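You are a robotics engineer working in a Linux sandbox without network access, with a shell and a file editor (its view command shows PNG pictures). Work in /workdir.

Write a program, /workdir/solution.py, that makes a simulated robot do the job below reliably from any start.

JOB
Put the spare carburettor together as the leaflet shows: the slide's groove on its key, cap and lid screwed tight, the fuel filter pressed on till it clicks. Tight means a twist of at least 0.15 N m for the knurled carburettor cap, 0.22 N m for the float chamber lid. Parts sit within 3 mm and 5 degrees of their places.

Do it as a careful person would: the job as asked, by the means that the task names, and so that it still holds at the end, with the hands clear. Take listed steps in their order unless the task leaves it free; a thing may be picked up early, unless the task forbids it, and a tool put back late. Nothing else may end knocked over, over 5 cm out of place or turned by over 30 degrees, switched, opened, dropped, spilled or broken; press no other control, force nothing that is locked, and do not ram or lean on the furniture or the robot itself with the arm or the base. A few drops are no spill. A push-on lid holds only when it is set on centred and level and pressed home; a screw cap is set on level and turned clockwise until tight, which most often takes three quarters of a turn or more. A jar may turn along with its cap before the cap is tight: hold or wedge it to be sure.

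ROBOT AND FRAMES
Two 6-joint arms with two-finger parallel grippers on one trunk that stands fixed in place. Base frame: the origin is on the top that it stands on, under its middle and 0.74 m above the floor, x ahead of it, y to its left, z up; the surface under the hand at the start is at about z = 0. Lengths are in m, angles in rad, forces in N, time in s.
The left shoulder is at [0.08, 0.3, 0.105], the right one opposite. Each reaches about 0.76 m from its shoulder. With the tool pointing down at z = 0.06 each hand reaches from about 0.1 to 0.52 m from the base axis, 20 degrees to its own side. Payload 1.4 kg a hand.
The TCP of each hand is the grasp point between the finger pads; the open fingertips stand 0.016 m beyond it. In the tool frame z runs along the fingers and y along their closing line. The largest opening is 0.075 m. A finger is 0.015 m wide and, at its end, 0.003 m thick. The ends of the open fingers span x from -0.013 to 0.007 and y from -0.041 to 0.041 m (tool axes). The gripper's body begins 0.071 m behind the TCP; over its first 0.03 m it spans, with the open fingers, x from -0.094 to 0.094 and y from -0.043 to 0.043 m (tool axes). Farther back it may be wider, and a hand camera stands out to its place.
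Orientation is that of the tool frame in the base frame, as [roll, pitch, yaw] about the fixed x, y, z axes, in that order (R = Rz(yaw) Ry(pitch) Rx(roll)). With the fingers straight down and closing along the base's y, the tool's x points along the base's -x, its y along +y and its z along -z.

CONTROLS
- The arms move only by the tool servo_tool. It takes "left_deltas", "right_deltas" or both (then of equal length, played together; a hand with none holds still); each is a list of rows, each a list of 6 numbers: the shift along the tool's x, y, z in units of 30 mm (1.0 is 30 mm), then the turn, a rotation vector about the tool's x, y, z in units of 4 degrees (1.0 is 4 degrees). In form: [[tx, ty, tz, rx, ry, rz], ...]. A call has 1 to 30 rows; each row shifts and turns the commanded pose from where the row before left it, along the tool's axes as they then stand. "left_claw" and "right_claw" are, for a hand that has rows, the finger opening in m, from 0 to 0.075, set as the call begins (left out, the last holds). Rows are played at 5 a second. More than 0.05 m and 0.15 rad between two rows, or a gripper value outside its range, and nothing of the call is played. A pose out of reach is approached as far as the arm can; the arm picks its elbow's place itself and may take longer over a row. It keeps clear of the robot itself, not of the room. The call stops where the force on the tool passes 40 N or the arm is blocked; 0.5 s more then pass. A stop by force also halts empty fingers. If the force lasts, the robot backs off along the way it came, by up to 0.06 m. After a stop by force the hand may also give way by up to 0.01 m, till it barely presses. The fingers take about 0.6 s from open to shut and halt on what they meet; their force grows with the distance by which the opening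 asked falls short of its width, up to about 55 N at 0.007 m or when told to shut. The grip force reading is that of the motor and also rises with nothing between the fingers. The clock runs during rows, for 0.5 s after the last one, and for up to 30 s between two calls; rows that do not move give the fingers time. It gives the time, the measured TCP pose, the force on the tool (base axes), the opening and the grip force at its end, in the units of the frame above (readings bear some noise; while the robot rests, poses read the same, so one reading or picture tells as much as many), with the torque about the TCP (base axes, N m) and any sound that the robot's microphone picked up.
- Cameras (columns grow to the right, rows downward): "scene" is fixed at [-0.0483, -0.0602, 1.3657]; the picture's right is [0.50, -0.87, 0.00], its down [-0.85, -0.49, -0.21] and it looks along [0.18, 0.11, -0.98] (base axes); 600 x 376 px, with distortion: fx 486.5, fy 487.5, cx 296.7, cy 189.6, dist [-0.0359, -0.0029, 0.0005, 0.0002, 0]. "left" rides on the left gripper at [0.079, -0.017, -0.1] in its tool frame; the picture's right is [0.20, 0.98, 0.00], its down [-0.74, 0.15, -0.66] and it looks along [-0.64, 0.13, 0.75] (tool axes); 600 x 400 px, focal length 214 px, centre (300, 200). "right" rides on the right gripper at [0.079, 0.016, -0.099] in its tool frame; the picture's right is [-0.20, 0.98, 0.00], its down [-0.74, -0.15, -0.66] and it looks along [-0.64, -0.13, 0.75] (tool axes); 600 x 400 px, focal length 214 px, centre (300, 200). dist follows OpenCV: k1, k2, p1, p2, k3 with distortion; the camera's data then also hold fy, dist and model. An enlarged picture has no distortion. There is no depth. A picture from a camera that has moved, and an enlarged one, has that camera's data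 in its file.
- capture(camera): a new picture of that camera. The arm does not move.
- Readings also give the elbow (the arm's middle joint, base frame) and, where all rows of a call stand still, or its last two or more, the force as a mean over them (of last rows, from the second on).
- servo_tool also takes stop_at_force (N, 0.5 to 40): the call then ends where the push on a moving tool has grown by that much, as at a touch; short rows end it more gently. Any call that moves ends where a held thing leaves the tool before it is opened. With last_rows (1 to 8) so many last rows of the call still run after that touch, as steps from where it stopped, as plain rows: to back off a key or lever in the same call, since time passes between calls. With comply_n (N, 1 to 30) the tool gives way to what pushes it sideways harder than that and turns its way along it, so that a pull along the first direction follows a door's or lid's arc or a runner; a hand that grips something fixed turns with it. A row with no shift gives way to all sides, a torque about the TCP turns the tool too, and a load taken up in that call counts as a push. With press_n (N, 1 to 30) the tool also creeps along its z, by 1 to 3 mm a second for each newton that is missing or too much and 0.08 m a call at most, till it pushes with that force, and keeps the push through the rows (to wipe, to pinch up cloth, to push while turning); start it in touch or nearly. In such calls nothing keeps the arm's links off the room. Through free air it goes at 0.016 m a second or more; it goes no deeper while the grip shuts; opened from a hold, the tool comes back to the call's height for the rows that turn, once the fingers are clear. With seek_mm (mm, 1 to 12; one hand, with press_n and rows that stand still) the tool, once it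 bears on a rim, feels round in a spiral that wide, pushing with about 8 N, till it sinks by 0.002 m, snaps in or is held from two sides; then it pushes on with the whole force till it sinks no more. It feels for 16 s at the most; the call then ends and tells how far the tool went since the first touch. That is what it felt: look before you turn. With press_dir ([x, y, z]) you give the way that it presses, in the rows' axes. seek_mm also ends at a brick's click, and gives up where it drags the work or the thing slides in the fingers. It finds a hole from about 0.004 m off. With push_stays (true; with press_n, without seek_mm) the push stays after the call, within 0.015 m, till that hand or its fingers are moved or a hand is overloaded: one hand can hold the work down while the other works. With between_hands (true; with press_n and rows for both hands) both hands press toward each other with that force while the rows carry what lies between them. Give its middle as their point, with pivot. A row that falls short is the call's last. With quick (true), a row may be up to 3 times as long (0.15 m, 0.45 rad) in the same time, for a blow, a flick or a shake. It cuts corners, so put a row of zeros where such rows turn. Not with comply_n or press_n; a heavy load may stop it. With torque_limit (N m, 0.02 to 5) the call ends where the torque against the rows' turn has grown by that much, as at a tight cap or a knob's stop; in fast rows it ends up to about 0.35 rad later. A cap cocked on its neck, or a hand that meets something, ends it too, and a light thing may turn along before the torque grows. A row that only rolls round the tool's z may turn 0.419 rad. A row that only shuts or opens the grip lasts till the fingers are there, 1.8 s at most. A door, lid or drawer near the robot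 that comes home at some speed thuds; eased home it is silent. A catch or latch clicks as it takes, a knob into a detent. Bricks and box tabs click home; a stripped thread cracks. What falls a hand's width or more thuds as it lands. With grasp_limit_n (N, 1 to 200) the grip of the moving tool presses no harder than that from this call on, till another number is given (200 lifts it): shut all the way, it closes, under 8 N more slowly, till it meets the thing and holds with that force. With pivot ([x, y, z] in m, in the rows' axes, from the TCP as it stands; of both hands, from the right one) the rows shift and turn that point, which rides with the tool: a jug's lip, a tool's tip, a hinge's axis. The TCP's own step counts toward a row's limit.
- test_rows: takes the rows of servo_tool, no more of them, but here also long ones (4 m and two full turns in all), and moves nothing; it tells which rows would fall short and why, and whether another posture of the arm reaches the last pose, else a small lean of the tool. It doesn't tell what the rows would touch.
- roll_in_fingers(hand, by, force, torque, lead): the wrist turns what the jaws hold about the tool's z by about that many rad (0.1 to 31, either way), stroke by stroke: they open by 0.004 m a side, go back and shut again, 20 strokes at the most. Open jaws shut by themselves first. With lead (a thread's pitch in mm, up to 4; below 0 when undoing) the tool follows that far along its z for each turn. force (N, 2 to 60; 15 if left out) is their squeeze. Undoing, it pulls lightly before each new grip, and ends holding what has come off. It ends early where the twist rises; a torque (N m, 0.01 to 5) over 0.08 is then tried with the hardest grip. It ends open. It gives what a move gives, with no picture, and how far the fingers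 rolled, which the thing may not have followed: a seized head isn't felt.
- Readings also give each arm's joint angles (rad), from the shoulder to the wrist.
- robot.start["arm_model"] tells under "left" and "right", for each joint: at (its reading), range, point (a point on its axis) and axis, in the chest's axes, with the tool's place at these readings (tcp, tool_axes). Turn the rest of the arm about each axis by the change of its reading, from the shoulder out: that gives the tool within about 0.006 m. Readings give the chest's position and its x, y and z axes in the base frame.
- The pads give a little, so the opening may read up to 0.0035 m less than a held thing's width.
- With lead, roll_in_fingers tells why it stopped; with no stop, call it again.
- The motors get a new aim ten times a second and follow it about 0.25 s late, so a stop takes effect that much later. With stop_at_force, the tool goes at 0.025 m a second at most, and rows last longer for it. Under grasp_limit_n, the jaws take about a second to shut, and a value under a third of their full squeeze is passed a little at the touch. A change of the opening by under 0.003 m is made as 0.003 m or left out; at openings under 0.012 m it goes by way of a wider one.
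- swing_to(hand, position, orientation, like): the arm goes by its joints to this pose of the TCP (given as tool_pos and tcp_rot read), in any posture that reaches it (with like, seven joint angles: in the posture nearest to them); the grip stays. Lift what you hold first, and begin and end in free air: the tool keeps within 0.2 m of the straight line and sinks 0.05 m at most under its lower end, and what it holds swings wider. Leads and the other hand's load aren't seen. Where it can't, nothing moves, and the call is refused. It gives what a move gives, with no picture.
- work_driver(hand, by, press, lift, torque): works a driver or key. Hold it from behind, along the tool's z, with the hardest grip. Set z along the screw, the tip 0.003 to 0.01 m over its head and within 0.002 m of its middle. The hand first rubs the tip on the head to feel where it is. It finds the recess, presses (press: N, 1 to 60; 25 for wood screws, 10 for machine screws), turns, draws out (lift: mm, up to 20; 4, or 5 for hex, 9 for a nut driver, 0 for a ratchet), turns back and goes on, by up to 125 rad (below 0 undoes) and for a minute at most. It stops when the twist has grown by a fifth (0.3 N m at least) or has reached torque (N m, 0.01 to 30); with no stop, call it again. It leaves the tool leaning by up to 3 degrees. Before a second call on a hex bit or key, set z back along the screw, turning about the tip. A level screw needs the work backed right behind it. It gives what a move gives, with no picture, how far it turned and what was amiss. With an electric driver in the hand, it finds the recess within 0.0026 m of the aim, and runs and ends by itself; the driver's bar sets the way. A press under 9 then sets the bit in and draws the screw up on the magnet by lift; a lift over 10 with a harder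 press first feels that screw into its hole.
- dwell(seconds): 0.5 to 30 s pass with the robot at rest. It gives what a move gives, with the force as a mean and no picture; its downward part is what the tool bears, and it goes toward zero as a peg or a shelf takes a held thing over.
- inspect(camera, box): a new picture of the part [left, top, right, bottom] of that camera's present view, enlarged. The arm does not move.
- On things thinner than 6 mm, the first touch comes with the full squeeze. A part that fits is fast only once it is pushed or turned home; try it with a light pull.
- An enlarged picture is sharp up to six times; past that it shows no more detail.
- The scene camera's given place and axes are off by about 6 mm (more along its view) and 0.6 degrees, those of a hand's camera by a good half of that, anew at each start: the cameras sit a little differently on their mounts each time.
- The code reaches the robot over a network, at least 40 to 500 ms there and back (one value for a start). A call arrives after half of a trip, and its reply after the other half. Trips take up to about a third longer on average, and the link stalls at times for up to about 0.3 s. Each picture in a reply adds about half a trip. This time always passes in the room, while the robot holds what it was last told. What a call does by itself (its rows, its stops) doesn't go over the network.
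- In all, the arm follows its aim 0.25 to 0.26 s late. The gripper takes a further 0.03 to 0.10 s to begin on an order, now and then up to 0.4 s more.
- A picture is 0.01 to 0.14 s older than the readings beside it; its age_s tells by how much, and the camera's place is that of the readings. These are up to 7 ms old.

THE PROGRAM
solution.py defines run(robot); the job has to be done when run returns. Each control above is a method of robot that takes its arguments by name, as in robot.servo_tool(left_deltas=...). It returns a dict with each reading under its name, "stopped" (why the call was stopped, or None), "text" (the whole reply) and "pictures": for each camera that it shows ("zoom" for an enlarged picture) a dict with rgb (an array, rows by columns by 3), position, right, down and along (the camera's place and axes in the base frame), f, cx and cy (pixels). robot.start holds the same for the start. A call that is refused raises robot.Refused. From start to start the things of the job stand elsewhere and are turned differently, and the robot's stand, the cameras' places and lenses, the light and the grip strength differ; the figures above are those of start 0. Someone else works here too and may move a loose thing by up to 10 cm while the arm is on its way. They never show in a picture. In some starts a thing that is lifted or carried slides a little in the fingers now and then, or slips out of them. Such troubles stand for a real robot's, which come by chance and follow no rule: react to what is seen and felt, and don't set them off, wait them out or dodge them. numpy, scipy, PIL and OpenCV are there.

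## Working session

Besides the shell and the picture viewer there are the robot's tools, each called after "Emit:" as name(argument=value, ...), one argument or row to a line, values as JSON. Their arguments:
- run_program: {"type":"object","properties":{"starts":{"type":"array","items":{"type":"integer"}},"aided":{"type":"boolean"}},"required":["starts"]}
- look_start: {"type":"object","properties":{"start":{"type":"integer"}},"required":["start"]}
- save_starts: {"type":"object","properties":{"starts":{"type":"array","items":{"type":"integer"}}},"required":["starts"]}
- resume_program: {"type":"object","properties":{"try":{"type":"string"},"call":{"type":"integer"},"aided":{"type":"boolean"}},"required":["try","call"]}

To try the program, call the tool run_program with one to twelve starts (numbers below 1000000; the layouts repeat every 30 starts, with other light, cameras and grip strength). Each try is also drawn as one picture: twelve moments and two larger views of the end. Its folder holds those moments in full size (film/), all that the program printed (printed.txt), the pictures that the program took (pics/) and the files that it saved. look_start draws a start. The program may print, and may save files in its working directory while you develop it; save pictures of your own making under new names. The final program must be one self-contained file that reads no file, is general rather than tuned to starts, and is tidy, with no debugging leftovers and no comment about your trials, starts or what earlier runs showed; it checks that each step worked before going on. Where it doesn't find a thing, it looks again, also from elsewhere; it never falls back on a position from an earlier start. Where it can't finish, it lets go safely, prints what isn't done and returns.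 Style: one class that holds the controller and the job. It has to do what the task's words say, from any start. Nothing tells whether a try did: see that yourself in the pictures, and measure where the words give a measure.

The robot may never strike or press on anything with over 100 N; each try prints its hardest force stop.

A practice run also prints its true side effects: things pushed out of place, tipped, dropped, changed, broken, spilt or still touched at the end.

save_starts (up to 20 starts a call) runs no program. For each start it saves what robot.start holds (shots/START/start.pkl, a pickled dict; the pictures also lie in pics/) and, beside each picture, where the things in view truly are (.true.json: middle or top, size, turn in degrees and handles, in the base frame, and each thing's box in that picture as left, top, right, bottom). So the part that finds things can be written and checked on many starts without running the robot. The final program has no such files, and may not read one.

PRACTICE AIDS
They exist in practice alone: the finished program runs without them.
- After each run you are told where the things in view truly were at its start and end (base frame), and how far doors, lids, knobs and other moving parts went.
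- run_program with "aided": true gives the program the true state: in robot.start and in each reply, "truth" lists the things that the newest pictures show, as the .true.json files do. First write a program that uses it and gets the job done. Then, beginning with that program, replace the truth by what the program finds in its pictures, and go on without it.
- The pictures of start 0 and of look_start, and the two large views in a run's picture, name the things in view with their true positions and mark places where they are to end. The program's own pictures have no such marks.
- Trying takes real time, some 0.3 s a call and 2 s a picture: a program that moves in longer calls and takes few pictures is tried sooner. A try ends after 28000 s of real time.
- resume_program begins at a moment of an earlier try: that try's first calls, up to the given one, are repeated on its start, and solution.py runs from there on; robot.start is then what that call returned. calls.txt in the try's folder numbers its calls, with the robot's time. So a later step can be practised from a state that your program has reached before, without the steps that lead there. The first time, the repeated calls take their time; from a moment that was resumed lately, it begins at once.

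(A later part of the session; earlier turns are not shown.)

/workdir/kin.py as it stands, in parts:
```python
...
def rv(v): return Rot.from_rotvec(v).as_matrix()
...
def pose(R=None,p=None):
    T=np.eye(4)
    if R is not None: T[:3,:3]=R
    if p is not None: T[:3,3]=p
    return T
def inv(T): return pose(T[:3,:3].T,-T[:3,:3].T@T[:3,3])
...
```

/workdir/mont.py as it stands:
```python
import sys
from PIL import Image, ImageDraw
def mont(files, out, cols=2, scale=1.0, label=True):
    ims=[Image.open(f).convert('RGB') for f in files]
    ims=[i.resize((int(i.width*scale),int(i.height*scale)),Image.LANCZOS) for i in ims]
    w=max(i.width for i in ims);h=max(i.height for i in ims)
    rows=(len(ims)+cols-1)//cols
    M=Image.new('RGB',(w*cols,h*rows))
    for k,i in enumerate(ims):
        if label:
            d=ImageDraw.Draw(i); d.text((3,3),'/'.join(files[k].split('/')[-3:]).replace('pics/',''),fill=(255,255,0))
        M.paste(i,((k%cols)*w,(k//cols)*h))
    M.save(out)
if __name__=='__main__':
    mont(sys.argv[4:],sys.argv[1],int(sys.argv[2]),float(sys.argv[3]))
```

Emit:
run_program(
  starts=[0],
  aided=true,
)

```text
start 0: the program ran to its end; ended at 37 s after 39 calls; force stops 0; side effects: none; picture: runs/004_start0/film.png
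truly, at the start (base frame, m): spare carburettor middle [0.285, 0.077, 0.046], turned -90.0 degrees; throttle slide middle [0.207, 0.473, 0.017], turned -106.0 degrees; jet needle middle [0.385, 0.297, 0.033], turned -90.0 degrees; slide spring middle [0.391, 0.221, 0.005], turned -11.0 degrees; brass float middle [0.197, -0.235, 0.018], turned -164.0 degrees; red fibre washer middle [0.3, -0.233, 0.018], turned -90.0 degrees; float chamber lid middle [0.405, -0.192, 0.022], turned -144.0 degrees; fuel filter middle [0.461, -0.055, 0.01], turned -133.0 degrees; slide parts board middle [0.345, 0.342, 0.023], turned -90.0 degrees; float parts board middle [0.345, -0.188, 0.01], turned -90.0 degrees; carburettor leaflet middle [0.614, 0.039, 0.133], turned -95.0 degrees
truly, at the end (base frame, m): spare carburettor middle [0.285, 0.077, 0.046], turned -90.0 degrees; throttle slide middle [0.207, 0.473, 0.017], turned -106.0 degrees; slide spring middle [0.391, 0.221, 0.005], turned -11.0 degrees; brass float middle [0.197, -0.235, 0.018], turned -164.0 degrees; red fibre washer middle [0.3, -0.233, 0.018], turned -90.0 degrees; knurled carburettor cap middle [0.252, 0.4, 0.022], turned -18.0 degrees; float chamber lid middle [0.405, -0.192, 0.022], turned -144.0 degrees; fuel filter middle [0.461, -0.055, 0.01], turned -133.0 degrees; float parts board middle [0.345, -0.188, 0.01], turned -90.0 degrees; slide parts board middle [0.345, 0.342, 0.023], turned -90.0 degrees; carburettor leaflet middle [0.614, 0.039, 0.133], turned -95.0 degrees
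a 0.06 [ 0.  -1.5  0.5] [-0.02  0.14 -0.23]
b 0.04 [-0.4 -1.  -0.2] [-0.03  0.   -0.32]
c 0.12 [-0.5  0.3 -0.5] [ 0.09  0.29 -0.32]
d 0.11 [ 0.8 -0.4 -0.4] [0.02 0.15 0.1 ]
e 0.12 [-0.7 -0.2  0.3] [-0.11  0.26  0.01]
f 0.07 [-0.8  0.3  2.7] [-0.4  -0.02 -0.22]
g 0.13 [-0.7 -0.5 -1.2] [ 0.3   0.4  -0.01]
d2 0.11 [-0.1  0.4 -0.5] [-0.06  0.23 -0.07]
h 0.13 [-0.9  0.2 -1. ] [ 0.12  0.32 -0.29]
i 0.23 [-0.7  0.6  1.3] [0.22 0.35 0.08]
```

```bash
cd /workdir; ls runs/004* runs/004*/pics | head -30; python3 mont.py v/a.png 3 1.0 runs/004*/pics/0{01,04,07,10,13,16,19,23,26}_left.png
```

```text
runs/004_start0:
calls.txt
film
film.png
log.pkl
pics
printed.txt
solution.py

runs/004_start0/pics:
000_left.json
000_left.png
000_right.json
000_right.png
000_scene.json
000_scene.png
003_left.json
003_left.png
004_zoom.json
004_zoom.png
005_zoom.json
005_zoom.png
008_left.json
008_left.png
009_zoom.json
009_zoom.png
010_zoom.json
010_zoom.png
012_left.json
012_left.pngTraceback (most recent call last):
  File "/workdir/mont.py", line 15, in <module>
    mont(sys.argv[4:],sys.argv[1],int(sys.argv[2]),float(sys.argv[3]))
    ~~~~^^^^^^^^^^^^^^^^^^^^^^^^^^^^^^^^^^^^^^^^^^^^^^^^^^^^^^^^^^^^^^
  File "/workdir/mont.py", line 4, in mont
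    ims=[Image.open(f).convert('RGB') for f in files]
         ~~~~~~~~~~^^^
    fp = builtins.open(filename, "rb")
FileNotFoundError: [Errno 2] No such file or directory: 'runs/004*/pics/001_left.png'
```

```bash
cd /workdir; python3 mont.py v/a.png 3 1.0 $(ls runs/004*/pics/*_left.png | tail -n +2 | head -9);  python3 mont.py v/b.png 3 1.0 $(ls runs/004*/pics/*_zoom.png | sed -n '1,2p;5,8p;11,14p;17,18p')
```

```text
(no output)
```

View /workdir/v/a.png

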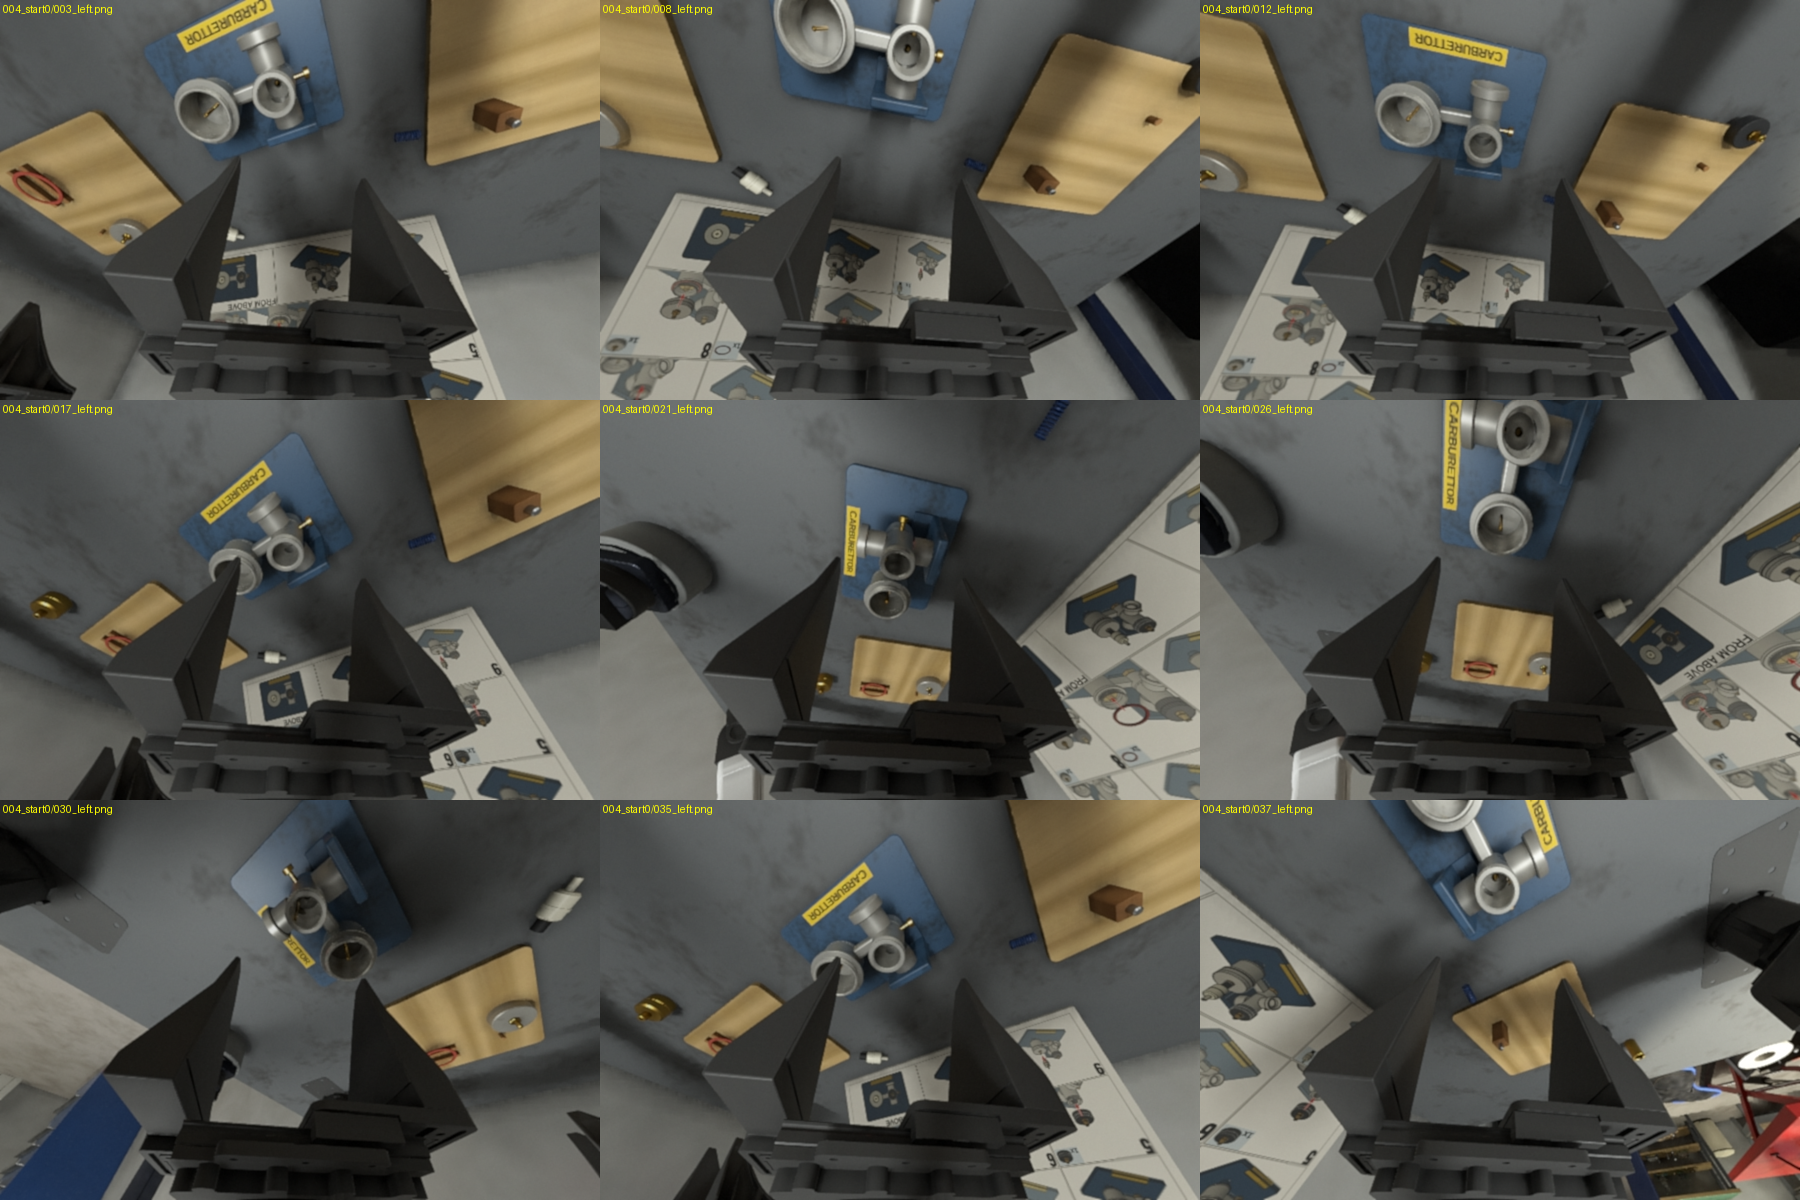

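View /workdir/v/b.png

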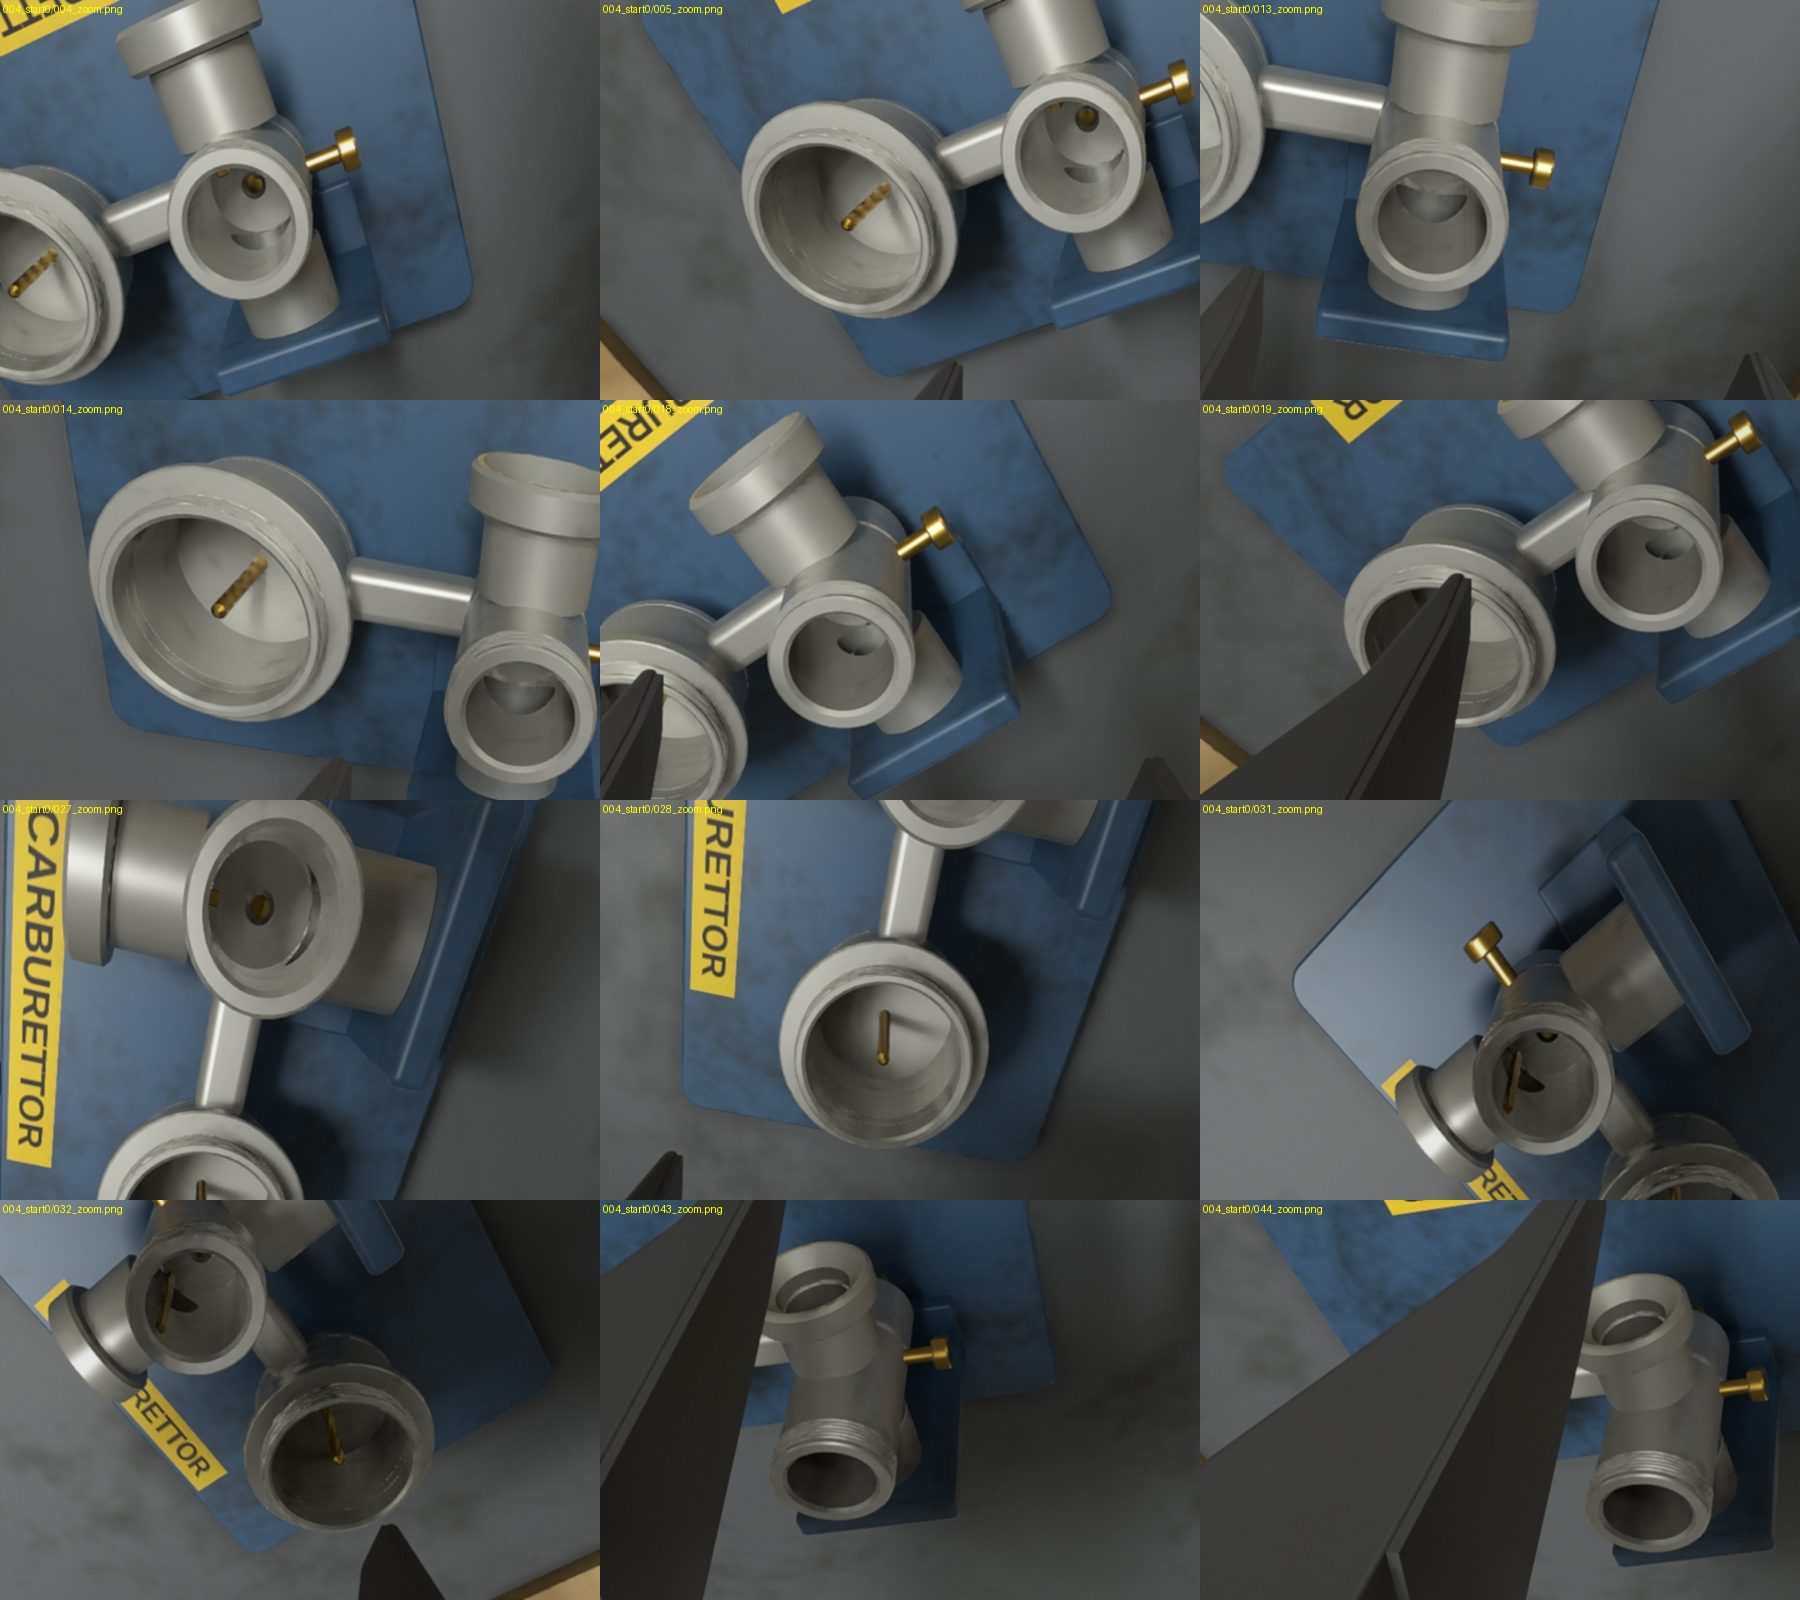

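```bash
cd /workdir; cat > dev.py <<'EOF'
import pickle,glob,cv2,numpy as np
from kin import *
np.set_printoptions(precision=2,suppress=True,linewidth=200)
def load(n,s=None):
    f=glob.glob(f'runs/{n:03d}_start{"*" if s is None else s}/log.pkl')[0]; return pickle.load(open(f,'rb'))
def camT(p): return pose(Rot.from_matrix(np.array([p['right'],p['down'],p['along']]).T).as_matrix(),p['position'])
def proj(p,T,P):
    x=(np.atleast_2d(P)-T[:3,3])@T[:3,:3]; return x[:,:2]/x[:,2:]*p['f']+[p['cx'],p['cy']]
def hit(p,T,uv,z):
    uv=np.atleast_2d(uv); d=np.c_[(uv-[p['cx'],p['cy']])/p['f'],np.ones(len(uv))]@T[:3,:3].T
    return T[:3,3]+d*((z-T[2,3])/d[:,2:])
def tile(ims,out,cols=3):
    h=max(i.shape[0] for i in ims);w=max(i.shape[1] for i in ims);rows=-(-len(ims)//cols)
    M=np.zeros((h*rows,w*cols,3),np.uint8)
    for k,i in enumerate(ims): M[k//cols*h:k//cols*h+i.shape[0],k%cols*w:k%cols*w+i.shape[1]]=i
    cv2.imwrite(out,M[:,:,::-1])
def dots(im,uv,col=(0,255,0),r=1):
    for u,v in uv:
        if np.isfinite(u+v) and abs(u)<1e4 and abs(v)<1e4:
            if r==0:
                if 0<=round(v)<im.shape[0] and 0<=round(u)<im.shape[1]: im[round(v),round(u)]=col
            else: cv2.circle(im,(int(round(u*8)),int(round(v*8))),r*8,col,-1,cv2.LINE_AA,3)
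    return im
EOF
python3 - <<'EOF'
from dev import *
import json
from PIL import Image
p=json.load(open('runs/002_start0/pics/006_zoom.json')); T=camT(p)
cor=np.array([[229,34],[472,166],[373,348],[127,207]])
P=hit(p,T,cor,0.008); print(P*1e3, np.linalg.norm(P-np.roll(P,1,0),axis=1)*1e3); c=P.mean(0); c[2]=0
print('label',(hit(p,T,[[196,218],[325,289],[315,308],[186,236]],0.008)-c)*1e3)
print('tower',(hit(p,T,[[255,122],[230,122],[281,122],[238,122],[273,122]],0.092)-c)*1e3)
for z in (.05,.06,.07):print('chamber',(hit(p,T,[[352,188],[307,188],[398,188],[318,188],[388,188]],z)-c)*1e3)
L=load(4)
for e in L[:6]:
    p=e['pic']; print(e['box'],p['f'],p['cx'],p['cy'],p['rgb'].shape,p['position'],p['along'])
ims=[]
c0=np.array([.285,.077,0])
a=np.linspace(0,6.28,40)
for e in L:
    if e['box'] is None:
        p=e['pic'];T=camT(p);im=p['rgb'].copy()
        dots(im,proj(p,T,c0+np.array([[x,y,.008] for x in(-.06,.06) for y in(-.08,.08)])),r=2)
        dots(im,proj(p,T,c0+np.c_[.014*np.cos(a),.035+.014*np.sin(a),.092+0*a]),r=0)
        ims.append(im[:250,100:450])
tile(ims,'v/a.png',5)
EOF
```

```text
[[330.38 161.88   8.  ]
 [331.74   1.51   8.  ]
 [210.74  -1.45   8.  ]
 [211.67 160.44   8.  ]] [118.72 160.37 121.03 161.9 ]
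label [[-45.28  42.46   8.  ]
 [-44.38 -41.77   8.  ]
 [-56.78 -42.31   8.  ]
 [-57.25  42.07   8.  ]]
tower [[-0.17 30.44 92.  ]
 [-6.94 42.13 92.  ]
 [ 6.87 18.28 92.  ]
 [-4.77 38.38 92.  ]
 [ 4.71 22.02 92.  ]]
chamber [[  4.42 -29.48  50.  ]
 [ -8.09  -7.87  50.  ]
 [ 17.22 -51.56  50.  ]
 [ -5.03 -13.15  50.  ]
 [ 14.44 -46.76  50.  ]]
chamber [[  1.96 -30.32  60.  ]
 [-10.46  -8.88  60.  ]
 [ 14.66 -52.24  60.  ]
 [ -7.42 -14.12  60.  ]
 [ 11.9  -47.48  60.  ]]
chamber [[ -0.5  -31.17  70.  ]
 [-12.83  -9.89  70.  ]
 [ 12.1  -52.92  70.  ]
 [ -9.81 -15.09  70.  ]
 [  9.36 -48.19  70.  ]]
None 214.2 300.0 200.0 (400, 600, 3) [0.25 0.13 0.24] [ 0.62 -0.21 -0.76]
[np.float64(201.596645067826), np.float64(28.139946452234526), np.float64(381.596645067826), np.float64(148.13994645223454)] 714.1 326.7 573.3 (400, 600, 3) [0.25 0.13 0.24] [ 0.62 -0.21 -0.76]
[np.float64(132.4616382579881), np.float64(48.213416494769334), np.float64(312.4616382579881), np.float64(168.21341649476932)] 714.1 560.0 506.7 (400, 600, 3) [0.25 0.13 0.24] [ 0.62 -0.21 -0.76]
None 214.2 300.0 200.0 (400, 600, 3) [0.26 0.09 0.24] [ 0.64  0.13 -0.75]
[np.float64(236.1816430575053), np.float64(0.46381474320278926), np.float64(416.1816430575053), np.float64(120.46381474320279)] 714.1 213.3 666.7 (400, 600, 3) [0.26 0.09 0.24] [ 0.64  0.13 -0.75]
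[np.float64(145.98430384734536), np.float64(0.0), np.float64(325.98430384734536), np.float64(120.0)] 714.1 513.3 666.7 (400, 600, 3) [0.26 0.09 0.24] [ 0.64  0.13 -0.75]
```

View /workdir/v/a.png

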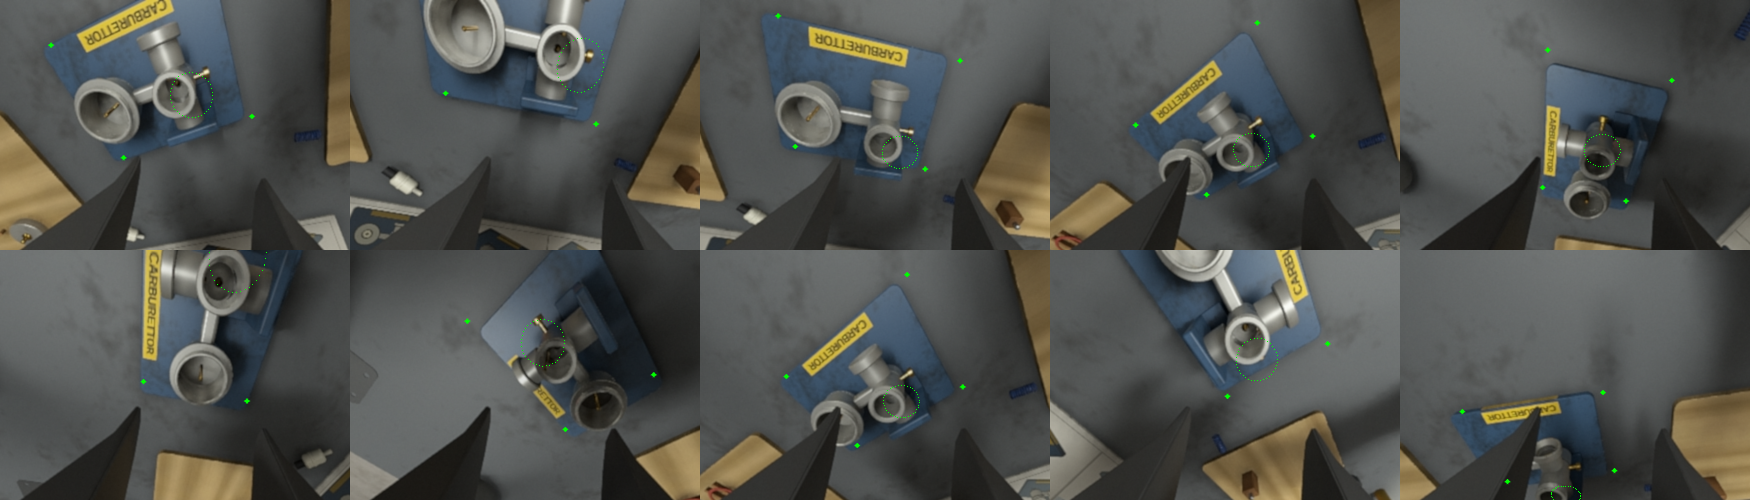

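```bash
cd /workdir; cat > vis0.py <<'EOF'
from dev import *
MM=1e-3
def at(x=0,y=0,z=0,R=None): return pose(R,np.array([x,y,z])*MM)
def apply(T,P): return P@T[:3,:3].T+T[:3,3]
def model(): return dict(rings=[],walls=[],lines=[],tubes=[],hulls=[])
def box(lo,hi):
    return np.r_[np.c_[np.eye(3),-np.array(hi)*MM],np.c_[-np.eye(3),np.array(lo)*MM]]
def span(o,d,r):
    a=(d[:,:2]**2).sum(1)+1e-12;b=(o[:,:2]*d[:,:2]).sum(1)/a
    disc=b*b-((o[:,:2]**2).sum(1)-r*r)/a; s=np.sqrt(np.maximum(disc,0))
    return -b-s,-b+s
def hidden(m,P,eye,slack=0.25*MM):
    d=eye-P; L=np.linalg.norm(d,axis=1); d=d/L[:,None]; out=np.zeros(len(P),bool)
    for T,ri,ro,z0,z1 in m['tubes']:
        o=(P-T[:3,3])@T[:3,:3]; e=d@T[:3,:3]; ez=np.where(np.abs(e[:,2])<1e-9,1e-9,e[:,2])
        t0=(z0*MM+slack-o[:,2])/ez;t1=(z1*MM-slack-o[:,2])/ez
        a,b=span(o,e,ro*MM-slack); a=np.maximum(np.maximum(a,np.minimum(t0,t1)),0); b=np.minimum(np.minimum(b,np.maximum(t0,t1)),L)
        inside=b>a
        if ri:
            c,g=span(o,e,ri*MM+slack); inside&=(a<c)|(b>g)
        out|=inside
    for H in m['hulls']:
        num=-(P@H[:,:3].T+H[:,3]+slack); den=d@H[:,:3].T; t=num/np.where(np.abs(den)<1e-9,1e-9,den)
        out|=np.minimum(np.where(den>=0,t,9).min(1),L)>np.maximum(np.where(den<0,t,-9).max(1),0)
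    return out
def outline(m,eye,gap=1.0,counts=None):
    P=[];D=[];G=[];N=[];k=0
    def num(n):
        N.append(counts[len(N)] if counts else max(2,int(n))); return N[-1]
    for T,r,z,*arc in m['rings']:
        a0,a1=arc or (0,2*np.pi); n=num((a1-a0)*r/gap); a=a0+(np.arange(n)+.5)*(a1-a0)/n
        P.append(apply(T,np.c_[r*np.cos(a),r*np.sin(a),z+0*a]*MM));D.append(np.c_[-np.sin(a),np.cos(a),0*a]@T[:3,:3].T);G.append(np.full(n,k));k+=1
    for T,r,z0,z1 in m['walls']:
        e=(eye-T[:3,3])@T[:3,:3]; w=np.arccos(min(1,r*MM/(np.hypot(e[0],e[1])+1e-9))); n=num((z1-z0)/gap); z=z0+(np.arange(n)+.5)*(z1-z0)/n
        for s in(1,-1):
            a=np.arctan2(e[1],e[0])+s*w
            P.append(apply(T,np.c_[r*np.cos(a)+0*z,r*np.sin(a)+0*z,z]*MM));D.append(np.tile(T[:3,2]*s,(n,1)));G.append(np.full(n,k))
        k+=1
    for A,B in m['lines']:
        A=np.array(A,float);B=np.array(B,float);l=np.linalg.norm(B-A);n=num(l/gap)
        P.append((A+(B-A)*((np.arange(n)+.5)/n)[:,None])*MM);D.append(np.tile((B-A)/l,(n,1)));G.append(np.full(n,k));k+=1
    return np.vstack(P),np.vstack(D),np.concatenate(G),N
def prep(p,s=0.8):
    if 'img' not in p: p['img']=cv2.GaussianBlur(np.sqrt(p['rgb'].astype(np.float32)/255+0.01),(0,0),s)
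    return p['img']
def pix(p,X): return X[...,:2]/X[...,2:]*p['f']+[p['cx']-.5,p['cy']-.5]
def normals(p,X,Dc):
    uv=pix(p,X); t=pix(p,X+1e-4*Dc)-uv; t/=np.linalg.norm(t,axis=1)[:,None]+1e-12
    return uv,np.c_[-t[:,1],t[:,0]]
def profile(p,uv,n,R,step=0.5):
    s=np.arange(-R-1,R+1.01,step); t=np.c_[n[:,1],-n[:,0]]; acc=0
    for o in(-1.5,0,1.5):
        g=(uv[:,None]+o*t[:,None]+s[None,:,None]*n[:,None]).astype(np.float32)
        acc=acc+cv2.remap(prep(p),g[...,0],g[...,1],cv2.INTER_LINEAR,borderMode=cv2.BORDER_REPLICATE)/3
    k=int(round(1/step)); return s[k:-k],np.linalg.norm(acc[:,2*k:]-acc[:,:-2*k],axis=2)/2
def match(p,uv,n,sig):
    s,g=profile(p,uv,n,int(np.ceil(2.5*sig)+1))
    pk=(g[:,1:-1]>g[:,:-2])&(g[:,1:-1]>=g[:,2:]); c=g[:,1:-1]
    sc=np.where(pk,c/(c+0.03)*np.exp(-.5*(s[1:-1]/sig)**2),0); j=sc.argmax(1); i=np.arange(len(uv))
    a,b,c=g[i,j],g[i,j+1],g[i,j+2]; off=s[j+1]+0.25*(a-c)/np.minimum(a-2*b+c,-1e-9)
    w=np.where(sc[i,j]>0,b*b/(b*b+0.015**2),0)
    return np.where(w>0,off,0),w
def inview(p,uv,X,b=3):
    h,w=p['rgb'].shape[:2]; return (X[:,2]>0.02)&(uv[:,0]>b)&(uv[:,0]<w-b)&(uv[:,1]>b)&(uv[:,1]<h-b)
def fit(m,pics,X,sigs,gap=1.0):
    for sig in sigs:
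        eye=inv(X)[:3,3]; P,D,G,_=outline(m,eye,gap); v=~hidden(m,P,eye); P=apply(X,P[v]);D=D[v]@X[:3,:3].T
        A=[];r=[];W=[];c=P.mean(0)
        for p in pics:
            uv,n=normals(p,P,D); ok=inview(p,uv,P)
            if not ok.any(): continue
            uv,n,Q=uv[ok],n[ok],P[ok]; k=p['f']/np.median(Q[:,2]); sg=max(sig*MM*k,1.0)
            off,w=match(p,uv,n,sg)
            g=np.c_[n,-(n*Q[:,:2]).sum(1)/Q[:,2]]*(p['f']/Q[:,2:])
            A.append(np.c_[g,np.cross(Q-c,g)]/sg);r.append(off/sg);W.append(w)
        A=np.vstack(A);r=np.concatenate(r);W=np.concatenate(W);d=np.zeros(6)
        for _ in range(5):
            w=W/(1+((r-A@d)/0.5)**2); d=np.linalg.solve(A.T@(A*w[:,None])+np.diag([1e4]*3+[1e2]*3),A.T@(w*r))
        R=rv(d[3:]); X=pose(R,c+d[:3]-R@c)@X
    return X,w.sum()/len(w)
def draw(m,p,X,gap=1.0,im=None,col=(0,255,0),r=0):
    eye=inv(X)[:3,3]; P,D,G,_=outline(m,eye,gap); v=~hidden(m,P,eye)
    return dots(p['rgb'].copy() if im is None else im,pix(p,apply(X,P[v])),col,r)
def groups(L):
    out=[]
    for e in L:
        if out and out[-1][0]['hand']==e['hand'] and np.allclose(out[-1][0]['pic']['position'],e['pic']['position'],atol=3e-4) and out[-1][0]['tag']==e['tag']: out[-1].append(e)
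        else: out.append([e])
    return out
EOF
cat > carb0.py <<'EOF'
from vis0 import *
G0=dict(pz=8,px=60,py=80,lx0=-57,lx1=-45,ly=42,lz=8.1,tx=0,ty=30.5,tz=92,tro=13,tri=10.3,cx=0,cy=-31,cz=68,cro=22,cri=19.8,fz=60,fr=25.5)
def carb(g):
    m=model(); pz=g['pz'];px=g['px'];py=g['py']
    for s in(1,-1):
        m['lines']+=[([s*px,-70,pz],[s*px,70,pz]),([-50,s*py,pz],[50,s*py,pz])]
    c=[[g['lx0'],-g['ly'],g['lz']],[g['lx1'],-g['ly'],g['lz']],[g['lx1'],g['ly'],g['lz']],[g['lx0'],g['ly'],g['lz']]]
    m['lines']+=[(c[i],c[(i+1)%4]) for i in range(4)]
    T=at(g['tx'],g['ty']);C=at(g['cx'],g['cy'])
    m['rings']+=[(T,g['tro'],g['tz']),(T,g['tri'],g['tz']),(C,g['cro'],g['cz']),(C,g['cri'],g['cz']),(C,g['fr'],g['fz'])]
    m['tubes']+=[(T,g['tri'],g['tro'],30,g['tz']),(C,g['cri'],g['cro'],30,g['cz']),(C,g['cri'],g['fr'],g['fz']-3,g['fz']),(at(0,30.5,58,rv([0,np.pi/2,0])),0,14,-34,30)]
    m['hulls']+=[box([28,10,8],[36,51,80])]
    return m
if __name__=='__main__':
    L=load(4); ims=[]; Xs=[]
    rng=np.random.default_rng(0)
    for g in groups(L)[:9]:
        pics=[e['pic'] for e in g]; X0=inv(camT(pics[0]))@at(285,77)
        best=None
        for t in range(25):
            X=X0@pose(rv(rng.normal(size=3)*0.03),rng.normal(size=3)*0.006)
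            X,s=fit(carb(G0),pics[:1],X,[6,5,4,3,3,2,2,1.5,1,1],2)
            if best is None or s>best[0]: best=(s,X)
        X,s=fit(carb(G0),pics,best[1],[1.5,1,1,.7,.5,.5]); Xs.append(X)
        print(best[0],s); ims.append(draw(carb(G0),pics[min(2,len(pics)-1)],X))
    tile(ims,'v/a.png',3); pickle.dump(Xs,open('v/x4.pkl','wb'))
EOF
time python3 carb0.py
```

```text
0.4626734026987729 0.4306002998222904
0.5692568110235928 0.43549330937995445
0.3785182595435939 0.4147904881700697
0.3769617915155271 0.3727217191837737
0.4535396089246423 0.384630957886011
0.4518238727709694 0.38143317976995567
0.4857156094551977 0.4305471494193457
0.40042120397250197 0.39412921435459386
0.43531693703724894 0.35123853560246254
real	0m8.119s
user	0m8.052s
sys	0m0.188s
```

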